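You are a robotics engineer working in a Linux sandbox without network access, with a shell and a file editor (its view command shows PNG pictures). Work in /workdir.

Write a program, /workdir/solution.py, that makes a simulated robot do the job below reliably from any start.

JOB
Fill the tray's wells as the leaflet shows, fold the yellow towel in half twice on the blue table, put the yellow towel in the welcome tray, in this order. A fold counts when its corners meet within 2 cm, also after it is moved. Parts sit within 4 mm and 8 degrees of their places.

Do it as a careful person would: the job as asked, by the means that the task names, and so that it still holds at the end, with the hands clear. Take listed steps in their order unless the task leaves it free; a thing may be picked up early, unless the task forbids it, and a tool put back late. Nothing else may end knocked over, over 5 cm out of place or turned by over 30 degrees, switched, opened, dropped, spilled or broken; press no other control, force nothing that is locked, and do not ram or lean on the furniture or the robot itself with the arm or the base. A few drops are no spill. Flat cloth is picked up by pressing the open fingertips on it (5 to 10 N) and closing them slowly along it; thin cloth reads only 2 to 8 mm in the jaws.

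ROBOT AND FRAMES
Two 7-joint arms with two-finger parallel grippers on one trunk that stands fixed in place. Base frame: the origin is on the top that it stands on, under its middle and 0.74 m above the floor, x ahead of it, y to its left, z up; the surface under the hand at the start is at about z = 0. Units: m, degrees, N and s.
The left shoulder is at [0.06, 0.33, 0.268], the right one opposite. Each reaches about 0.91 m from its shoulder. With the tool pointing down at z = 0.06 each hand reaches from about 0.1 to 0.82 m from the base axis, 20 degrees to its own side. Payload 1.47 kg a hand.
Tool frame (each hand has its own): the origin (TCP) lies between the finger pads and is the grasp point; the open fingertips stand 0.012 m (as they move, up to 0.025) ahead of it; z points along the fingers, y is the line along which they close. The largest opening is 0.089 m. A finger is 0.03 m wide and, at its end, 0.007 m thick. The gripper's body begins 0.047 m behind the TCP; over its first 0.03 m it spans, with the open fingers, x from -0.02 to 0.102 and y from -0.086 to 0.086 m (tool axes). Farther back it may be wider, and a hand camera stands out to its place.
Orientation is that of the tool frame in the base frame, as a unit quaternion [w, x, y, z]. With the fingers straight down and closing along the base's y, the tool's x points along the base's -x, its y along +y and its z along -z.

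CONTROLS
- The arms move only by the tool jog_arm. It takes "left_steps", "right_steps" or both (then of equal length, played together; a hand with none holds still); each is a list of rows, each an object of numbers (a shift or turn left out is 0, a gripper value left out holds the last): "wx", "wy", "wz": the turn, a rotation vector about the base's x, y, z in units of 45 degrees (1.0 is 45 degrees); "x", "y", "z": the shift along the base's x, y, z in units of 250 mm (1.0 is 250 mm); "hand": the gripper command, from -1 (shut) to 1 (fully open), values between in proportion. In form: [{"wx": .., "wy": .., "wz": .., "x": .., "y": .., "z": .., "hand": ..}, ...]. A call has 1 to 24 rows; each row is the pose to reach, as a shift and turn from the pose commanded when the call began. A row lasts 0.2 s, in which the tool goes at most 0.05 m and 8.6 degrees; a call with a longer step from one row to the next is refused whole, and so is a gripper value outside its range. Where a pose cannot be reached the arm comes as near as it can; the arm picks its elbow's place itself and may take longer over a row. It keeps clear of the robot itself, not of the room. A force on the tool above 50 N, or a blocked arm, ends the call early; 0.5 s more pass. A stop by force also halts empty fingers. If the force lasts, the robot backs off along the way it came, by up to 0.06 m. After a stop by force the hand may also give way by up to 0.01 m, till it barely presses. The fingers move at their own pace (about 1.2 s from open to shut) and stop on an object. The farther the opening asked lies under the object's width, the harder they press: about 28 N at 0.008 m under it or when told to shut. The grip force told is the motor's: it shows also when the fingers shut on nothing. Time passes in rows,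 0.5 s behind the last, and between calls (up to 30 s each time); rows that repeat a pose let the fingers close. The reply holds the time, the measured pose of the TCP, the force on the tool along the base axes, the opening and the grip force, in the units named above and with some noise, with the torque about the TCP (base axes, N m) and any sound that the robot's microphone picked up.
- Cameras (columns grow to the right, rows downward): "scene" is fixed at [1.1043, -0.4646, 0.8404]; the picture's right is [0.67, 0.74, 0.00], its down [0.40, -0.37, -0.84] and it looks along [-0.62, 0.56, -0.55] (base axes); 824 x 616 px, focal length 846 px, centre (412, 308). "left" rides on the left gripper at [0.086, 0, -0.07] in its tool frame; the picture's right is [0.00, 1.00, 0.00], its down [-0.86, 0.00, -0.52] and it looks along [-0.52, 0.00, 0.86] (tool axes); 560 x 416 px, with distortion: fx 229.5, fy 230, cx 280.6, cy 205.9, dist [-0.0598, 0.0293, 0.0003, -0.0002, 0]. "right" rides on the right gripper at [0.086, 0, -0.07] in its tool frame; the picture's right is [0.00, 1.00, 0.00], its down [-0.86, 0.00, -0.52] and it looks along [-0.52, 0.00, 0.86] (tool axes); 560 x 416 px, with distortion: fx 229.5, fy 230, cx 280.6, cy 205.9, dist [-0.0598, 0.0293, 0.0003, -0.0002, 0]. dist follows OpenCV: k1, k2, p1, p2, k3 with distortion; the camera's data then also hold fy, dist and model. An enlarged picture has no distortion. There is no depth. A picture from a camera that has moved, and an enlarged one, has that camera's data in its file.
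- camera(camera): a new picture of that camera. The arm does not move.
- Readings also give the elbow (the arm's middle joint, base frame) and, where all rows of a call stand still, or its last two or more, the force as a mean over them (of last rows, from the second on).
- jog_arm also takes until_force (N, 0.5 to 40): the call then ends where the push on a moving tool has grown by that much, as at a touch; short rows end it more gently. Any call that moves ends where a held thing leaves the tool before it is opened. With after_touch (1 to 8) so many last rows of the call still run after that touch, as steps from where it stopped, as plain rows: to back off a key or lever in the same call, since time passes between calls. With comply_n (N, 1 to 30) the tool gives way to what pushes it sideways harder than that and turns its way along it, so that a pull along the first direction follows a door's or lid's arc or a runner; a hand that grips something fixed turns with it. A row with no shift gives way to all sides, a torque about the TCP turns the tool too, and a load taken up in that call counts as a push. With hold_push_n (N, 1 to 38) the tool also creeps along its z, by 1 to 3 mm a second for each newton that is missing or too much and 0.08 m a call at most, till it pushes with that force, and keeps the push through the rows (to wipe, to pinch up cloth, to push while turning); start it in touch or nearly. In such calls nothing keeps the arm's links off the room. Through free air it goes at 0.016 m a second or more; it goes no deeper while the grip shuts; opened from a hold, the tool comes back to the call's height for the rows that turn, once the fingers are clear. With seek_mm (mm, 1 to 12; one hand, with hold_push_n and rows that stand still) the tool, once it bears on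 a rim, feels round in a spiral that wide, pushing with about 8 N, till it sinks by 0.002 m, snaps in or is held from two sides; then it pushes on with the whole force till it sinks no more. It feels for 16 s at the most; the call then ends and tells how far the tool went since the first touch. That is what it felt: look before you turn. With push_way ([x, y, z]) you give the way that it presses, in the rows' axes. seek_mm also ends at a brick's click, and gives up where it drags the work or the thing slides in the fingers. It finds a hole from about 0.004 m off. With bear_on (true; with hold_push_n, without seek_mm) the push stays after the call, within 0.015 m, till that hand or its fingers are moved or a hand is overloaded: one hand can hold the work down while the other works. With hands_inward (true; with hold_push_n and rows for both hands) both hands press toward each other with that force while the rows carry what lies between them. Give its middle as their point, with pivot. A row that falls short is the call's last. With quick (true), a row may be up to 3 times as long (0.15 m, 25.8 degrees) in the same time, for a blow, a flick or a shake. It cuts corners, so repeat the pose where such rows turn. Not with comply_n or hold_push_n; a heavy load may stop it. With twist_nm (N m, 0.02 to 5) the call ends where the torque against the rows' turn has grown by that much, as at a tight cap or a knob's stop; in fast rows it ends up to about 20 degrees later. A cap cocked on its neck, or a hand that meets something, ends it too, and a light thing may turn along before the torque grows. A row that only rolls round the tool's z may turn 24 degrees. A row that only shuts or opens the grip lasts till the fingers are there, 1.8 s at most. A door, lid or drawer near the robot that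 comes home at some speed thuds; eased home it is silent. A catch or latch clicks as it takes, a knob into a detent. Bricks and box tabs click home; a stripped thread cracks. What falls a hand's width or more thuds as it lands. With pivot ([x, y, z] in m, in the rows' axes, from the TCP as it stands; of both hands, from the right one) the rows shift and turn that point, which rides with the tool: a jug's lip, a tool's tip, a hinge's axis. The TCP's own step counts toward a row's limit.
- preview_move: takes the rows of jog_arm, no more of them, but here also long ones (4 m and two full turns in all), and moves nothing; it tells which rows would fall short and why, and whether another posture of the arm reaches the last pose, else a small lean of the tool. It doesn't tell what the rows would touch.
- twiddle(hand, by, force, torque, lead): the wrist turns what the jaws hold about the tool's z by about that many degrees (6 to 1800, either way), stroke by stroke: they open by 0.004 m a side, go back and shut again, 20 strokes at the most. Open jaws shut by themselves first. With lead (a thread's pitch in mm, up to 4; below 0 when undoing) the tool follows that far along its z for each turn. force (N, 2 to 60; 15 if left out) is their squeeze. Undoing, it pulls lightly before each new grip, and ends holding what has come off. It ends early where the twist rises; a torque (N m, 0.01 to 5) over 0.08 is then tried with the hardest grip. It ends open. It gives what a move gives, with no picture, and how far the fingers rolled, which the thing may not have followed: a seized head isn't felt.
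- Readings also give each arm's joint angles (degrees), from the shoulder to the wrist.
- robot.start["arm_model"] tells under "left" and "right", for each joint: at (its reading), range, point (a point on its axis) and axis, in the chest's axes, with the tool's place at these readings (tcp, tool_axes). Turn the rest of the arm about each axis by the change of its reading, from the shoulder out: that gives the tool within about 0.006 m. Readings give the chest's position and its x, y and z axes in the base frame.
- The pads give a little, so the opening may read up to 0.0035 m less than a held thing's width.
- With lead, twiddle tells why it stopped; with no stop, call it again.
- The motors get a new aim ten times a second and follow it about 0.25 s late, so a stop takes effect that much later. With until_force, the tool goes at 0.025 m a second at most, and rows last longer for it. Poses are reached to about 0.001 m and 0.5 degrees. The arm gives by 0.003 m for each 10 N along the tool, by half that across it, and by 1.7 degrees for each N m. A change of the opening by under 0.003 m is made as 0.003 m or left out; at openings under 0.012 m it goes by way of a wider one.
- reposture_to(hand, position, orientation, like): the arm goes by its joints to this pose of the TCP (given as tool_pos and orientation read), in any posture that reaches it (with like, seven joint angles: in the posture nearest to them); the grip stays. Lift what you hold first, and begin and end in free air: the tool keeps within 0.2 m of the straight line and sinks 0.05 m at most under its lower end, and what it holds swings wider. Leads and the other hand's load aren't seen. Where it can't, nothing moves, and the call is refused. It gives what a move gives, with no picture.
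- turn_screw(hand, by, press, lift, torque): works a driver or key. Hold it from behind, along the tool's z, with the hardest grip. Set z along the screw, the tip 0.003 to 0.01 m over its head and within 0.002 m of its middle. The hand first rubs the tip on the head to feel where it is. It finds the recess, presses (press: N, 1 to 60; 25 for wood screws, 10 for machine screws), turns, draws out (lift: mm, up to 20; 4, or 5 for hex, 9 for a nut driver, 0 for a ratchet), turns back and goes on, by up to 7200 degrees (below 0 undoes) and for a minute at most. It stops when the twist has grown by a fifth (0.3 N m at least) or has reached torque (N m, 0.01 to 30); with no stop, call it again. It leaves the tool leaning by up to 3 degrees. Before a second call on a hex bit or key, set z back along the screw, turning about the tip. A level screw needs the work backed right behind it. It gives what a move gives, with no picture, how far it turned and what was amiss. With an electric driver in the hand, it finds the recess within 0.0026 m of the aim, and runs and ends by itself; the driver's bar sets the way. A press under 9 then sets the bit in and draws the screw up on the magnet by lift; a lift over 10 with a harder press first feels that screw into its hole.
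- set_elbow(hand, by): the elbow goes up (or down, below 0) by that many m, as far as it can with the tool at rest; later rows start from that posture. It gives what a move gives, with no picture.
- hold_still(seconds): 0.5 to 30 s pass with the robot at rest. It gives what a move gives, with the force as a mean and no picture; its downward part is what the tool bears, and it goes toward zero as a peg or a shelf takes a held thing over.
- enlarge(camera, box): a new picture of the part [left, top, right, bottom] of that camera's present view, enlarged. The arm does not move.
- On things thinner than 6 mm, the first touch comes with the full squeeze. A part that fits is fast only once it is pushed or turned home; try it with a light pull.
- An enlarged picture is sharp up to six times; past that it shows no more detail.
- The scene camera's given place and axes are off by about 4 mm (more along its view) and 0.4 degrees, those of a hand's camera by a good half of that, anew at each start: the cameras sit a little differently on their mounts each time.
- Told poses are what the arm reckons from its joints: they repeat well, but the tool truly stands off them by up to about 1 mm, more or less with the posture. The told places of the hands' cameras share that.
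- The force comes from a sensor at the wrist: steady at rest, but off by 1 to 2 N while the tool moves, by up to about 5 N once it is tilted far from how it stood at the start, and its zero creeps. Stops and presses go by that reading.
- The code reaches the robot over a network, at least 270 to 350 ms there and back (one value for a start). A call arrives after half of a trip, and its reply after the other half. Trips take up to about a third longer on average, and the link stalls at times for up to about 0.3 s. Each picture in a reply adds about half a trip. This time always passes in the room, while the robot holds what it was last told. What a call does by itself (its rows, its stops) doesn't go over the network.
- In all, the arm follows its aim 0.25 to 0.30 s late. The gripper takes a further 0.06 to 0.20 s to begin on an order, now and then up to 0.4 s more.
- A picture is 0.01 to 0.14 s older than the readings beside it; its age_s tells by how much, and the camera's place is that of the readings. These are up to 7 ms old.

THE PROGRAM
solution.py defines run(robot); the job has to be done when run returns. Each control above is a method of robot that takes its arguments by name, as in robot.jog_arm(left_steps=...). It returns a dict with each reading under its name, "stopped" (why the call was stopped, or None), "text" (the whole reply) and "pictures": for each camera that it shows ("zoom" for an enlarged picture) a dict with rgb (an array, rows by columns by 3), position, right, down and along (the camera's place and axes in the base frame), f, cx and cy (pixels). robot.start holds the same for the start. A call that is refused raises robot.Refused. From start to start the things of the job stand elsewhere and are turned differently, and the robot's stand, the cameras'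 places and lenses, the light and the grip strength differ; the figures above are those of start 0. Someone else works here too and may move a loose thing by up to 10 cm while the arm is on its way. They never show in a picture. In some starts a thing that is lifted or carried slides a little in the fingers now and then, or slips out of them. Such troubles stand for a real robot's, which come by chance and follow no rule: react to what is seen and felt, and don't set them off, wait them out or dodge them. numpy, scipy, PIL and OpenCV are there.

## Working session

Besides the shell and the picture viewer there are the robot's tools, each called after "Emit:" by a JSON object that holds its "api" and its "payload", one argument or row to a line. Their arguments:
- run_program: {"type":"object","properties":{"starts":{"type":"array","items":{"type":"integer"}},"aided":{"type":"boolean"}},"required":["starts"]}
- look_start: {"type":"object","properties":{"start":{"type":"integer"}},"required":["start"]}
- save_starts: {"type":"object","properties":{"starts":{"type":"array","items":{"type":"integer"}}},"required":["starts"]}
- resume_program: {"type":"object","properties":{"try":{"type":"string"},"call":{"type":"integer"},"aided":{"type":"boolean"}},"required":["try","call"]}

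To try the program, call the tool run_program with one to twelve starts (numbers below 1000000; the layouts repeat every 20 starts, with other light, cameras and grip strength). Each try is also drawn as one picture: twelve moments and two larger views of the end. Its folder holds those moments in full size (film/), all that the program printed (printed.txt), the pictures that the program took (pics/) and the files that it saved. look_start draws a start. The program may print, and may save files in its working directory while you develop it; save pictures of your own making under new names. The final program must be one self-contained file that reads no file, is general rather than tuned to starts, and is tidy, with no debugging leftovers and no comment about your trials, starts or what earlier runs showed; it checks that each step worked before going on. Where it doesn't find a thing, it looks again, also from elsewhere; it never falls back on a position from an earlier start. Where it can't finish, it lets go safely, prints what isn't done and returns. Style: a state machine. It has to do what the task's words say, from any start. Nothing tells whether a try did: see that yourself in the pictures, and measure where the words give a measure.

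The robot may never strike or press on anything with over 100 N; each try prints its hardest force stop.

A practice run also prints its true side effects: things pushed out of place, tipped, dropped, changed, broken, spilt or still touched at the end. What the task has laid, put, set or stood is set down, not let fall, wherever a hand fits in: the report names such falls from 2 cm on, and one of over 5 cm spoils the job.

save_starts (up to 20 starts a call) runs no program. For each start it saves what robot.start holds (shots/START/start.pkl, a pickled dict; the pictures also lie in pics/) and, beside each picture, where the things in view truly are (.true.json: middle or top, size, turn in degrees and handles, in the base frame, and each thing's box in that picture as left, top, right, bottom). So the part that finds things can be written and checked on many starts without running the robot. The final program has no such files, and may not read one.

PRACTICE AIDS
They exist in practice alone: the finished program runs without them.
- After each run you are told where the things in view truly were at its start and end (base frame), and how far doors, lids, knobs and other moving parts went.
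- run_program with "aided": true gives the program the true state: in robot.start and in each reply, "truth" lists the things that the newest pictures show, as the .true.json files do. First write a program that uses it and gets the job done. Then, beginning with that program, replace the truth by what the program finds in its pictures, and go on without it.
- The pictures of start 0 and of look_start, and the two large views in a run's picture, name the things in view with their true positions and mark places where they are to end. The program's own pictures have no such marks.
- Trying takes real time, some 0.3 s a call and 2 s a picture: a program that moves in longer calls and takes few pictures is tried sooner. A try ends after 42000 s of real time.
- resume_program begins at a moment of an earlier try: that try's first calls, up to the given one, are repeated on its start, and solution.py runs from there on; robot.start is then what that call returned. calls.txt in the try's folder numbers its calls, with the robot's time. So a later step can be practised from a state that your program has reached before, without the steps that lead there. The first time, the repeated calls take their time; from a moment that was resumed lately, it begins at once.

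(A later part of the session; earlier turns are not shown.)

```bash
cd /workdir/dev; cat p3b_fit.py p3c_find.py
```

```text
from p3_things import *
#<
# ----------------------------------------------------------------------------
# Fitting outlines to the edges in pictures
# ----------------------------------------------------------------------------

def hulls(view, part, pose):
    """The outlines of a part's pieces as (model points, pixels), the nearest piece first."""
    outlines = []
    for points, _ in sorted(part.pieces, key=lambda piece: np.linalg.norm(placed(pose, piece[0].mean(0)) - view.position)):
        pixels = view.project(placed(pose, points)).astype(np.float32)
        order = cv2.convexHull(pixels, clockwise=False, returnPoints=False)[:, 0]
        outlines.append((points[order], pixels[order]))
    return outlines


def depth_inside(pixels, hull):
    """How far (px) each pixel lies inside a convex outline."""
    sides = np.roll(hull, -1, 0) - hull
    sides = sides / np.maximum(np.linalg.norm(sides, axis=1, keepdims=True), 1e-6)
    offsets = pixels[:, None] - hull
    return (sides[:, 0] * offsets[..., 1] - sides[:, 1] * offsets[..., 0]).min(1)


def beads(points, pixels, spacing):
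    """Evenly spaced points of a closed outline, with their outward normals in the picture."""
    points, pixels = np.vstack([points, points[:1]]), np.vstack([pixels, pixels[:1]])
    way = np.concatenate([[0.0], np.cumsum(np.linalg.norm(np.diff(pixels, axis=0), axis=1))])
    marks = np.linspace(0, way[-1], int(np.clip(way[-1] / spacing, 12, 160)), endpoint=False)
    sides = np.diff(pixels, axis=0)[np.searchsorted(way, marks, "right") - 1]
    normals = sides[:, ::-1] * [1, -1] / np.maximum(np.linalg.norm(sides, axis=1, keepdims=True), 1e-6)
    return np.stack([np.interp(marks, way, column) for column in points.T], 1), normals


def uncovered(view, pose, points, normals, covers):
    pixels = view.project(placed(pose, points))
    keep = view.sees(placed(pose, points), 3)
    for hull in covers:
        keep &= depth_inside(pixels, hull) < -1.5
    return points[keep], normals[keep]


def part_sketch(part):
    def sketch(view, pose):
        found, covers = [], []
        for points, pixels in hulls(view, part, pose):
            found.append(uncovered(view, pose, *beads(points, pixels, 2.5), covers))
            covers.append(pixels)
        return np.vstack([f[0] for f in found]), np.vstack([f[1] for f in found])
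    return sketch


def well_rim(part):
    if part.is_round:
        flat = direction(np.arange(0.0, 360.0, 5.0)).T
    else:
        flat = np.array([[1, 1], [-1, 1], [-1, -1], [1, -1]])
    return np.hstack([part.well + flat * part.well_half, np.full((len(flat), 1), WELL_TOP)])


def wells_sketch(parts, in_the_way=()):
    """The rims of these parts' wells, less what the (part, pose) pairs hide."""
    def sketch(view, pose):
        covers = [pixels for thing in in_the_way for _, pixels in hulls(view, *thing)]
        found = []
        for part in parts:
            rim = well_rim(part)[::-1]
            found.append(uncovered(view, pose, *beads(rim, view.project(placed(pose, rim)), 2.0), covers))
        return np.vstack([f[0] for f in found]), np.vstack([f[1] for f in found])
    return sketch


def find_edges(view, pixels, normals, reach, dark_inside):
    """Along each normal, the offset (px) and strength of the likeliest edge."""
    offsets = np.arange(-reach - 1.0, reach + 1.01, 0.5)
    profile = view.read(view.shades, pixels[:, None] + offsets[:, None] * normals[:, None])
    steps = profile[:, 2:] - profile[:, :-2]
    strength = np.maximum(steps.sum(2), 0.0) / 1.7 if dark_inside else np.linalg.norm(steps, axis=2)
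    before, middle, after = strength[:, :-2], strength[:, 1:-1], strength[:, 2:]
    offsets = offsets[2:-2]
    merit = np.sqrt(middle) * ((middle >= before) & (middle > after)) * np.exp(-0.7 * (offsets / reach) ** 2)
    best = (np.arange(len(pixels)), merit.argmax(1))
    bend = np.maximum(2 * middle[best] - before[best] - after[best], 1e-6)
    between = np.clip((after[best] - before[best]) / (2 * bend), -0.5, 0.5)
    return offsets[best[1]] + 0.5 * between, middle[best] * (merit[best] > 0)


def nudged(pose, change, axes, pivot):
    """The pose shifted (mm) along and turned (degrees) about the columns of `axes`."""
    R = turn(axes @ change[3:])
    return Pose(pivot + R @ (pose.p - pivot) + axes @ change[:3] / 1000, R @ pose.R)


def fit_outline(views, sketch, guess, slack, reaches, axes=np.eye(3), pivot=None, dark_inside=False):
    """Fits a pose to the edges. `slack` is how far (mm, degrees) it may be off along and about the axes.

    Returns the pose and the share of the outline that lies on an edge.
    """
    slack = np.array(slack, float)
    pivot = guess.p if pivot is None else pivot
    scaled, support = np.zeros(6), 0.0
    for reach in reaches:
        pose, matches = nudged(guess, scaled * slack, axes, pivot), []
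        for view in views:
            points, normals = sketch(view, pose)
            if len(points) >= 6:
                pixels = view.project(placed(pose, points))
                px_per_mm = view.focal[0] / np.linalg.norm(placed(pose, points).mean(0) - view.position) / 1000
                offsets, strength = find_edges(view, pixels, normals, max(2.0, np.round(reach * px_per_mm)), dark_inside)
                matches.append((view, points, normals, pixels + offsets[:, None] * normals, np.minimum(strength / 0.05, 1.0)))
        if not matches:
            return guess, 0.0

        def misses(u):
            moved = nudged(guess, u * slack, axes, pivot)
            return np.concatenate([((view.project(placed(moved, points)) - edges) * normals).sum(1)
                                   for view, points, normals, edges, _ in matches])

        trust = np.concatenate([match[4] for match in matches])
        tolerance = 0.4 + 0.25 * reach
        for _ in range(4):
            miss = misses(scaled)
            J = np.stack([(misses(scaled + 0.01 * e) - miss) / 0.01 for e in np.eye(6)], 1)
            weights = trust / (1 + (miss / tolerance) ** 2) ** 2
            scaled = scaled - np.linalg.solve(J.T @ (weights[:, None] * J) + np.eye(6), J.T @ (weights * miss) + scaled)
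        support = float(np.mean(trust * (np.abs(misses(scaled)) < 1.0)))
    return nudged(guess, scaled * slack, axes, pivot), support


# The outline of an open fingertip as its hand's camera sees it: x, y beyond the pad's face, z (tool frame).
FINGERTIP = np.array([[0.015, 0.0079, 0.002], [0.015, 0.0079, 0.012], [0.015, 0.002, 0.012],
                      [0.0135, 0.0, 0.0115], [-0.0135, 0.0, 0.0115], [-0.0135, 0.0, -0.02]])


def find_mount(view, tool, opening):
    """How far a hand's camera sits off its told place, from where it sees the open fingertips."""
    def sketch(view, pose):
        found = []
        for side in (1, -1):
            corners = ((FINGERTIP + [0.0, opening / 2 + 0.0004, 0.0]) * [1, side, 1])[::side]
            for a, b in zip(corners, corners[1:]):
                ends = view.project(placed(pose, [a, b]))
                count = int(np.linalg.norm(ends[1] - ends[0]) / 1.5)
                normal = unit(ends[1] - ends[0])[::-1] * [-1, 1]
                found += [(point, normal) for point in np.linspace(a, b, count + 2)[1:-1]]
        return tuple(map(np.array, zip(*found)))

    dimmed = copy.copy(view)
    dimmed.shades = np.minimum(view.shades, 0.6)
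    fits = [fit_outline([dimmed], sketch, Pose(tool.p + tool.R @ start, tool.R), [4, 4, 4, 0.01, 0.01, 0.01],
                        (5, 3, 2, 1, 1), dark_inside=True)
            for start in ([0, 0, 0], [0.004, 0, 0], [-0.004, 0, 0], [0, 0.004, 0], [0, -0.004, 0], [0, 0, 0.005], [0, 0, -0.005])]
    seen, support = max(fits, key=lambda fit: fit[1])
    return view.told_axes @ (tool.p - seen.p), support
from p3b_fit import *
#<
# ----------------------------------------------------------------------------
# Finding the parts and the tray
# ----------------------------------------------------------------------------

def colour_scores(part, views, middles, turns):
    """How well the pictures show the part at each of many poses; 1 is best."""
    skin = middles[:, None] + (part.skin - part.middle) @ turns.transpose(0, 2, 1)
    normals = part.normals @ turns.transpose(0, 2, 1)
    own = part.pieces[0][1]
    total, seen = np.zeros(len(middles)), np.full(len(middles), 0.15)
    for view in views:
        toward = view.position - middles
        facing = (normals @ (toward / np.linalg.norm(toward, axis=1, keepdims=True))[..., None])[..., 0]
        pixels = view.project(skin)
        visible = view.sees(skin) * (1 - view.read(view.colour("black"), pixels))
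        weights = np.maximum(facing, 0.0)
        weights /= weights.sum(1, keepdims=True)
        fits = np.zeros(facing.shape)
        for paint in set(part.paints):
            these = [p == paint for p in part.paints]
            fits[:, these] = view.read(view.colour(*paint), pixels[:, these])
        rim = np.abs(facing) < 0.4
        halo = (view.sample(view.colour(own), skin + 0.011 * normals) * rim).sum(1) / np.maximum(rim.sum(1), 1)
        share = (weights * visible).sum(1)
        total += (weights * visible * fits).sum(1) - 0.8 * halo * share
        seen += share
    return total / seen


def climb(score, middle, R, slack, rounds=5, count=160):
    """Improves a pose by trying random changes that get smaller; slack is in mm and degrees."""
    random, best = np.random.default_rng(0), -np.inf
    for k in range(rounds):
        changes = random.normal(size=(count, 6)) * slack * 0.65 ** k
        changes[0] = 0.0
        middles, turns = middle + changes[:, :3] / 1000, turn(changes[:, 3:]) @ R
        scores = score(middles, turns)
        middle, R, best = middles[scores.argmax()], turns[scores.argmax()], scores.max()
    return best, middle, R


def rests(part, fallen):
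    """The ways in which a part can rest on a level top, as (orientation, height of its middle)."""
    ways = [([0, 0, 0], part.height / 2, 360 if part.is_round else 15, 180)]
    if fallen:
        ways += [([0, 90, 0], part.half[0], 20, 360), ([0, 180, 0], part.height / 2, 360 if part.is_round else 15, 180)]
        ways += [] if part.is_round else [([90, 0, 0], part.half[1], 20, 360)]
    return [(turn([0, 0, yaw]) @ turn(tip), height) for tip, height, step, span in ways for yaw in range(0, span, step)]


def refine_part(part, views, pose, free=False, reaches=(5, 3, 2, 1.5)):
    slack = [6, 6, 4, 6, 6, 6] if free else [6, 6, 0.3, 0.1, 0.1, 0.1 if part.is_round and is_upright(pose) else 8]
    return fit_outline(views, part_sketch(part), pose, slack, reaches, pivot=placed(pose, part.middle))


def settle_part(part, views, pose, free=False):
    """The best of the outline fits that start at the pose and a little beside it."""
    away = unit(at(pose.p - views[0].position, 0.0))
    shifts = [by * away for by in (0.0, 0.005, -0.005, -0.01)] + [by * np.cross(UP, away) for by in (0.004, -0.004)]
    fits = [refine_part(part, views, Pose(pose.p + shift, pose.R), free) for shift in shifts]
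    return max(fits, key=lambda fit: fit[1])[0]


def part_merit(part, views, pose):
    """How surely the part is at this pose, by colours and edges; above 0.3 it is there."""
    colours = colour_scores(part, views, placed(pose, [part.middle]), pose.R[None])[0]
    edges = fit_outline(views, part_sketch(part), pose, [0.01] * 6, (2,))[1]
    return max(colours, 0.0) * (0.35 + edges)


def find_part(part, views, spots, fallen=False):
    """The likeliest pose of a part over these spots of the table, and its merit."""
    def score(middles, turns):
        return colour_scores(part, views, middles, turns)

    hints = [cv2.dilate(view.colour(part.pieces[-1][1] if part.name == "lotion" else part.pieces[0][1]), disc(12))
             for view in views]
    trials = []
    for R, height in rests(part, fallen):
        for lift in (0.0, 0.025) if fallen else (0.0,):
            middles = spots + (height + lift) * UP
            hinted = [view.sees(middles) * view.sample(hint, middles) for view, hint in zip(views, hints)]
            middles = middles[np.max(hinted, 0) > 0.7]
            if len(middles):
                scores = score(middles, np.tile(R, (len(middles), 1, 1)))
                trials += [(scores[k], middles[k], R, lift) for k in np.argsort(-scores)[:12]]
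    trials.sort(key=lambda trial: -trial[0])
    tried, found = [], [(None, 0.0)]
    for _, middle, R, lift in trials:
        if len(tried) >= (7 if fallen else 3):
            break
        if any(np.linalg.norm(middle - m) < 0.02 and R[:, 2] @ S[:, 2] > 0.8 and abs(R[2, 1] - S[2, 1]) < 0.5
               for m, S in tried):
            continue
        tried.append((middle, R))
        for free in ([True] if lift else [False, True] if fallen else [False]):
            _, centre, S = climb(score, middle, R, np.array([6, 6, 8, 12, 12, 12] if free else [5, 5, 0, 0, 0, 10]))
            pose = settle_part(part, views, Pose(centre - S @ part.middle, S), free)
            if placed(pose, part.points)[:, 2].min() > -0.006:
                found.append((pose, part_merit(part, views, pose) * (0.85 if free else 1.0)))
    return max(found, key=lambda entry: entry[1])


def level_search(view, image, points, weights, around, shifts, yaws):
    """The level pose near `around` at which the weighted points see the most in the image."""
    moves = np.array([[x, y, 0.0] for x in shifts[0] for y in shifts[1]])
    best = (-np.inf, around)
    for yaw in yaws:
        pose = Pose(around.p, turn([0.0, 0.0, yaw]) @ around.R)
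        spots = placed(pose, points) + moves[:, None]
        scores = (view.sample(image, spots) * view.sees(spots)) @ weights / np.abs(weights).sum()
        scores -= 0.05 * np.linalg.norm(moves, axis=1) + 1e-4 * abs(yaw)
        if scores.max() > best[0]:
            best = (scores.max(), Pose(pose.p + moves[scores.argmax()], pose.R))
    return best


def steps(reach, step):
    return np.arange(-reach, reach + step / 2, step)


def tray_by_outline(view, around, reach, yaws):
    """The tray's pose within a few mm, from where the oak ends."""
    oak = (2 * view.colour("oak") - 1) * (1 - view.colour("black"))
    along = np.linspace(-0.93, 0.93, 12)
    square = np.array([way for t in along for way in ([1, t], [-1, t], [t, 1], [t, -1])])
    weights = np.repeat([1.0, -1.0], len(square))
    pose = around
    for gap, shifts, turns in ((0.014, (steps(reach[0], 0.012), steps(reach[1], 0.012)), yaws),
                               (0.005, (steps(0.015, 0.003),) * 2, steps(4, 1.0))):
        flat = np.vstack([square * (TRAY_HALF - gap), square * (TRAY_HALF + gap)])
        score, pose = level_search(view, oak, np.hstack([flat, np.full((len(flat), 1), 0.024)]), weights, pose, shifts, turns)
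    return score, pose


def tray_by_wells(view, around, empty, in_the_way, reach):
    """The tray's pose from the rims of the empty wells, and the share of them that is seen there."""
    sketch = wells_sketch(empty, in_the_way)
    rim = sketch(view, around)[0][::3]
    if len(rim) < 6:
        return around, 0.0
    centres = np.array([at(part.well, WELL_TOP) for part in empty])
    outward = rim - centres[np.linalg.norm(rim[:, None] - centres, axis=2).argmin(1)]
    outward *= 0.0025 / np.linalg.norm(outward, axis=1, keepdims=True)
    pivot = rim.mean(0)
    shifted = compose(around, standing(pivot, 0.0))
    _, shifted = level_search(view, view.shades.mean(2), np.vstack([rim + outward, rim - outward]) - pivot,
                              np.repeat([1.0, -1.0], len(rim)), shifted, (steps(reach, 0.0015),) * 2, steps(200 * reach, 1.0))
    guess = compose(shifted, standing(-pivot, 0.0))
    return fit_outline([view], sketch, guess, [3, 3, 0.8, 0.15, 0.15, 1], (2, 1, 1), pivot=shifted.p, dark_inside=True)


def find_tray(view, empty, in_the_way=(), last=None):
    """The tray's pose, or None. Without a last pose its empty wells tell which way it faces."""
    if last is None:
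        score, rough = tray_by_outline(view, standing([0.27, 0.62, 0.0], 0.0), (0.15, 0.26), steps(45, 3.0))
        guesses = [compose(rough, standing(np.zeros(3), 90.0 * k)) for k in range(4)]
    else:
        score, rough = tray_by_outline(view, last, (0.12, 0.12), steps(24, 3.0))
        guesses = [rough]
    if not empty:
        return rough if score > 0.3 else None
    pose, support = max((tray_by_wells(view, guess, empty, in_the_way, 0.015) for guess in guesses), key=lambda fit: fit[1])
    return pose if support > 0.55 else None


def part_in_hand(part, view, tool, hold, felt=False):
    """The pose of a held part, which may have slid or swung between the pads, or None.

    With `felt`, a touch has just told how far down it hangs.
    """
    def fit(ahead, down, swing):
        moved = Pose(tool.p + tool.R @ [ahead, 0.0, 0.0] - down * UP, tool.R @ turn([0.0, swing, 0.0]))
        slack = [2.5, 0.7, 0.7 if felt else 4, 0.3, 5 if swing else 0.6, 0.3]
        pose, support = fit_outline([view], part_sketch(part), compose(moved, inverse(hold)), slack, (3, 2, 1, 1),
                                    axes=downward(heading(tool.R[:, 1]) + 90.0), pivot=tool.p)
        return pose, support - 3 * down - 0.1 * bool(swing)

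    downs = (0.0,) if felt else (0.0, 0.005, 0.011)
    fits = [fit(ahead, down, 0) for ahead in (0.0, 0.003, -0.003) for down in downs]
    if max(support for _, support in fits) < 0.6:
        fits += [fit(0.0, down, swing) for swing in (6, -6, 14, -14) for down in downs[:2]]
    pose, support = max(fits, key=lambda entry: entry[1])
    return pose if support > 0.42 else None


def stands_in_well(part, view, tray):
    """Whether the picture shows the outline of the part where it stands out of its well."""
    def sketch(view, pose):
        points, normals = part_sketch(part)(view, pose)
        shown = (points[:, 2] > WELL_TOP) & (view.sample(view.colour("black"), placed(pose, points)) < 0.5)
        return points[shown], normals[shown]

    fits = [fit_outline([view], sketch, seat(part, Pose(tray.p + shift, tray.R)), [2, 2, 0.5, 0.5, 0.5, 1], (3, 2, 1))
            for shift in 0.003 * np.array([[0, 0, 0], [1, 0, 0], [-1, 0, 0], [0, 1, 0], [0, -1, 0]])]
    return max(support for _, support in fits)
```

```bash
cd /workdir/dev; cat p4_plan.py p5_outline.py
```

```text
from p3c_find import *
#<
# ----------------------------------------------------------------------------
# Planning how a part is taken and set down
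# ----------------------------------------------------------------------------

CLEAR_HEIGHT = 0.115         # what is higher than this passes over all parts
SPARE_OPENING = 0.022

# hold: the tool's pose in the part's frame; width: the part's in the jaws; goal: the pose where it is set down
Carry = namedtuple("Carry", "part hand hold width goal into_well")


def finger_balls(opening):
    levels = [(tip_reach(opening) - 0.006, 0.004, 0.006), (0.002, 0.006, 0.007), (-0.016, 0.01, 0.01), (-0.036, 0.02, 0.014)]
    return np.array([[x * (0.015 - radius), side * (opening / 2 + out), z, radius]
                     for z, out, radius in levels for side in (-1, 1) for x in (-1, 1)])


def hand_room(tool, opening, pillars):
    """The least gap between the hand and the pillars or the furniture."""
    balls = np.vstack([finger_balls(opening), HAND_BALLS])
    points = placed(tool, balls[:, :3])
    gaps = np.minimum(pillar_gaps(points, pillars), furniture_gaps(points + 0.012 * UP))
    return float((gaps - balls[:, 3]).min())


def open_for(width):
    return min(width + SPARE_OPENING, 0.085)


def over(tool, lowest):
    """The tool raised so far that a point now at the height `lowest` is clear of all parts."""
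    return raised(tool, CLEAR_HEIGHT - lowest)


def tip_height(tool):
    return placed(tool, [[-0.015, 0.0, 0.025], [0.015, 0.0, 0.025]])[:, 2].min()


def pick_path(tool):
    hover = over(tool, tip_height(tool))
    return [hover] + polyline([hover, tool, over(tool, 0.0)])


def set_path(tool):
    hover = over(tool, 0.0)
    return [hover] + line(hover, tool)


def holds(part, pose, hand, pillars):
    """Ways to take the part where it is, the best first, as (hold, width)."""
    lying = not is_upright(pose)
    floor = placed(pose, part.points)[:, 2].min()
    options = []
    for pitch in (55, -45, 45, 65, -35, 35) if lying else (0, -12, -24, 12, 24, 36, -36):
        for spin in np.arange(0.0, 360.0, min(part.step, 90)):
            hold = Pose((0.55 * part.height if lying else part.grip_height) * UP, downward(spin, pitch))
            tool = compose(pose, hold)
            if abs(tool.R[2, 1]) > 0.13 or tool.R[2, 2] > -0.5:
                continue
            tool = raised(tool, max(0.0, floor + 0.002 - tip_height(tool)))
            width = part.width(hold.R[:, 1])
            room = hand_room(tool, open_for(width), pillars)
            wrist = abs(wrap(heading(tool.R[:, 1]) + 90.0 - azimuth(hand, tool.p)))
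            if room > 0.0:
                merit = 4 * min(room, 0.014) - 1e-4 * wrist - 1e-3 * abs(abs(pitch) - 45 * lying) + 0.1 * width
                options.append((merit, compose(inverse(pose), tool), width))
    return [option[1:] for option in sorted(options, key=lambda option: -option[0])]


def well_goals(part, tray, hold, width, pillars):
    """Poses of the part in its well for this hold, those first that let the camera see the well."""
    if not -0.45 < hold.R[2, 0] < 0.25:
        return []
    options = []
    for spin in np.arange(0.0, 360.0, part.step):
        goal = seat(part, tray, spin)
        tool = compose(goal, hold)
        room = hand_room(tool, width + 0.012, pillars)
        aside = abs(wrap(heading(tool.R[:, 1]) + 90.0 - heading(-tray.R[:, 1])))
        if room > 0.002:
            options.append((4 * min(room, 0.012) - 2e-4 * aside, goal))
    return [goal for _, goal in sorted(options, key=lambda option: -option[0])]


def table_goals(hold, hand, pillars):
    """Free places in the table's middle where the left hand can take a part well."""
    spots = Grid((0.31, -0.03), (0.2, 0.36), 0.02).points(0.0).reshape(-1, 3)
    room = np.minimum(pillar_gaps(spots, pillars), 0.085)
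    goals = []
    for spot in spots[np.argsort(np.linalg.norm(spots - [0.33, 0.0, 0.0], axis=1) - 8 * room)[:4]]:
        for wrist in (0, 30, -30, 60, -60, 150, -150, 100, -100):
            goal = standing(spot, azimuth(hand, spot) + wrist - heading(hold.R[:, 1]) - 90.0)
            if hand_room(compose(goal, hold), 0.08, pillars) > 0.006:
                goals.append(goal)
    return goals


def carry_path(hand, take, put):
    lift, lower = pick_path(take), set_path(put)
    return lift + arc(hand, lift[-1], lower[0]) + lower[1:]


def plan_carry(body, part, pose, tray, pillars, shunned, aside=False):
    """Straight into the well if the left hand can do that, else (or if told `aside`) to a better place on the table."""
    known = {}

    def can_set(hand, tool):
        key = (hand, *np.round(tool.p, 3), *np.round(tool.R.ravel(), 2))
        if key not in known:
            known[key] = not shunned(hand, tool) and body.can_do(hand, set_path(tool))
        return known[key]

    def options(hand, into_well):
        for hold, width in holds(part, pose, hand, pillars):
            tool = compose(pose, hold)
            goals = well_goals(part, tray, hold, width, pillars) if into_well else table_goals(hold, hand, pillars)
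            if goals and not shunned(hand, tool) and body.can_do(hand, pick_path(tool)):
                feasible = (goal for goal in goals if can_set(hand, compose(goal, hold)))
                yield from (Carry(part, hand, hold, width, goal, into_well) for goal in itertools.islice(feasible, 3))

    ways = [(hand, False) for hand in sorted(HANDS, key=lambda hand: abs(np.linalg.norm(pose.p[:2] - SHOULDER[hand]) - 0.45))]
    if is_upright(pose) and not aside:
        ways.insert(0, ("left", True))
    for hand, into_well in ways:
        if np.linalg.norm(pose.p[:2] - SHOULDER[hand]) > 0.8:
            continue
        first = None
        for carry in itertools.islice(options(hand, into_well), 24):
            if body.can_do(hand, carry_path(hand, compose(pose, carry.hold), compose(carry.goal, carry.hold))):
                return carry
            first = first or carry
        if first:
            return first
    return None
from p4_plan import *
#<
# ----------------------------------------------------------------------------
# The towel's outline
# ----------------------------------------------------------------------------

TOWEL_LENGTH, TOWEL_WIDTH = 0.48, 0.29     # roughly; the folds go by what is measured
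WHOLE_TABLE = Grid((0.3, 0.22), (0.56, 1.42), 0.0015)
SPACING = 0.002                            # between the points of an outline

# index: its place in the outline; sides: the two edges' directions away from it; quality: 1 for a crisp right angle
Corner = namedtuple("Corner", "p index sides quality")


def left_of(v):
    return np.stack([-v[..., 1], v[..., 0]], -1)


def fit_line(points):
    """A point of the best line through the points, its direction (first to last) and how far they stray."""
    middle = points.mean(0)
    _, spread, axes = np.linalg.svd(points - middle, full_matrices=False)
    return middle, axes[0] * np.sign(axes[0] @ (points[-1] - points[0]) + 1e-12), spread[1] / np.sqrt(len(points))


def cloth_in(view):
    """For each pixel of a hand's camera, whether it shows the towel, and whether the gripper is in the way."""
    yellow = view.colour("yellow")
    stripe = view.colour("stripe") * cv2.dilate(yellow, disc(22))
    gripper = cv2.morphologyEx((view.colour("black") > 0.5).astype(np.uint8), cv2.MORPH_OPEN, disc(2))
    gripper = cv2.dilate(gripper, disc(5))
    gripper[-45:] = 1
    return yellow, stripe, gripper.astype(np.float32)


class Outline:
    """The towel as it lies on a level plane: its mask, its outline (anticlockwise) and the corners in that."""

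    def __init__(self, views, grid=WHOLE_TABLE, level=0.004):
        self.grid = grid
        spots = grid.points(level)
        cloth, known = np.ones(grid.shape), np.zeros(grid.shape, bool)
        for view in views:
            yellow, stripe, gripper = (view.sample(image, spots) for image in cloth_in(view))
            seen = view.sees(spots) & (gripper < 0.5)
            cloth = np.where(seen, np.minimum(cloth, np.maximum(yellow, stripe * (spots[..., 0] < TABLE_FRONT - 0.005))), cloth)
            known |= seen
        mask = ((cloth > 0.5) & known).astype(np.uint8)
        mask = cv2.morphologyEx(cv2.morphologyEx(mask, cv2.MORPH_CLOSE, disc(2)), cv2.MORPH_OPEN, np.ones((3, 3), np.uint8))
        self.mask = ndimage.binary_fill_holes(largest_blob(mask))
        self.area = self.mask.sum() * grid.cell ** 2
        self.points, self.corners = np.zeros((0, 2)), []
        if self.area > 0.002:
            self.trace(ndimage.binary_erosion(known, iterations=3))

    def trace(self, known):
        contour = max(cv2.findContours(self.mask.astype(np.uint8), cv2.RETR_EXTERNAL, cv2.CHAIN_APPROX_NONE)[0], key=len)
        ring = self.grid.to_xy(ndimage.gaussian_filter1d(contour[::-1, 0].astype(float), 1.0, axis=0, mode="wrap"))
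        way = np.concatenate([[0.0], np.cumsum(np.linalg.norm(np.diff(ring, axis=0, append=ring[:1]), axis=1))])
        marks = np.arange(0.0, way[-1], SPACING)
        self.points = np.stack([np.interp(marks, way, np.append(column, column[0])) for column in ring.T], 1)
        self.real = self.grid.read(known, self.points) > 0.5
        ahead, behind = np.roll(self.points, -9, 0) - self.points, self.points - np.roll(self.points, 9, 0)
        self.bends = np.degrees(np.arctan2((left_of(behind) * ahead).sum(1), (behind * ahead).sum(1)))
        peaks = (self.bends > 40) & (self.bends == ndimage.maximum_filter1d(self.bends, 19, mode="wrap"))
        for index in np.flatnonzero(peaks):
            if self.real.take(range(index - 10, index + 11), mode="wrap").all():
                self.corners.append(self.corner_at(index))

    def corner_at(self, index):
        lines = []
        for sign in (-1, 1):
            some = (index + sign * np.arange(3, 19)) % len(self.points)
            lines.append(fit_line(self.points[some[self.real[some]]]))
        (a, u, stray_a), (b, v, stray_b) = lines
        tip = self.points[index]
        if abs(left_of(u) @ v) < 0.3:
            return Corner(tip, index, (u, v), 0.0)
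        crossing = a + u * (left_of(v) @ (b - a)) / (left_of(v) @ u)
        blunt = np.linalg.norm(crossing - tip)
        quality = (band(np.degrees(np.arccos(u @ v)), 76.0, 104.0, 22.0) * ramp(blunt, 0.012, 0.005)
                   * ramp(max(stray_a, stray_b), 0.0025, 0.001))
        return Corner(crossing if blunt < 0.008 else tip, index, (u, v), float(quality))

    @property
    def middle(self):
        return self.grid.to_xy(np.mean(np.nonzero(self.mask), 1)[::-1])

    def between(self, first, second):
        """The indices of the outline from one corner on to another."""
        return (first.index + np.arange((second.index - first.index) % len(self.points) + 1)) % len(self.points)

    def is_hem(self, first, second):
        """Whether the outline runs smoothly and nearly straight from one corner on to the other."""
        run = self.between(first, second)
        chord = np.linalg.norm(second.p - first.p)
        return len(run) > 40 and len(run) * SPACING < 1.08 * chord and np.abs(self.bends[run[12:-12]]).max() < 25

    def corner_near(self, xy, reach):
        near = [corner for corner in self.corners if np.linalg.norm(corner.p - xy) < reach]
        return min(near, key=lambda corner: np.linalg.norm(corner.p - xy) - 0.02 * corner.quality, default=None)

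    def covers(self, xy):
        return self.grid.read(self.mask, xy) > 0.5

    def pillars(self):
        """Upright cylinders that cover the towel as a heap."""
        depth = ndimage.distance_transform_edt(self.mask)[::12, ::12] * self.grid.cell
        xy = self.grid.points(0.0)[::12, ::12][depth > 0.015]
        tops = np.minimum(0.012 + depth[depth > 0.015], 0.065)
        return np.column_stack([xy[:, :2], np.full(len(xy), 0.012), tops])

    def pinch_spot(self, tip, along, opening):
        """The place nearest to a tip where both fingertips, closing along this direction, stand on cloth."""
        across = left_of(along)
        feet = np.array([side * (opening / 2 + out) * along + width * across
                         for side in (-1, 1) for out in (0.0, 0.0095) for width in (-0.018, 0.0, 0.018)])
        spots = Grid(tip, (0.16, 0.16), 0.002, heading(along)).points(0.0)[..., :2].reshape(-1, 2)
        costs = np.linalg.norm(spots - tip, axis=1) + 0.012 * (~self.covers(spots[:, None] + feet)).sum(1)
        return spots[costs.argmin()]


def around(xy, size=0.24):
    return Grid(xy, (size, size), 0.001)


def hanging_pairs(outline):
    """Pairs of corners (left, right) by which the towel should hang out well, the best first.

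    Each comes with whether the two are the ends of a long hem.
    """
    options = []
    for left, right in itertools.permutations(outline.corners, 2):
        chord = left.p - right.p
        span, along = np.linalg.norm(chord), unit(chord)
        if span < 0.2 or along[1] < 0.5:
            continue
        forward = -left_of(along)
        behind = (outline.points @ forward).max() - left.p @ forward
        lined_up = ramp(-left.sides[0] @ along, 0.85, 0.97) + ramp(right.sides[1] @ along, 0.85, 0.97)
        long_hem = (abs(span - TOWEL_LENGTH) < 0.06 and outline.is_hem(right, left)
                    and min(left.quality, right.quality) > 0.25)
        merit = (3.0 * long_hem - 6.0 * abs(span - TOWEL_LENGTH) + 0.5 * (left.quality + right.quality)
                 + 0.3 * lined_up - 3.0 * behind + 0.5 * along[1])
        options.append((merit, left, right, long_hem))
    return [option[1:] for option in sorted(options, key=lambda option: -option[0])]


def rectangle_of(outline):
    """The box round the outline (middle, long axis, length, width) and the share of it that is cloth."""
    (x, y), (a, b), angle = cv2.minAreaRect(outline.points.astype(np.float32) * 1000)
    axis = direction(angle + 90.0 * (b > a))
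    return np.array([x, y]) / 1000, axis * np.sign(axis[1] + 1e-9), max(a, b) / 1000, min(a, b) / 1000, outline.area * 1e6 / (a * b)
```

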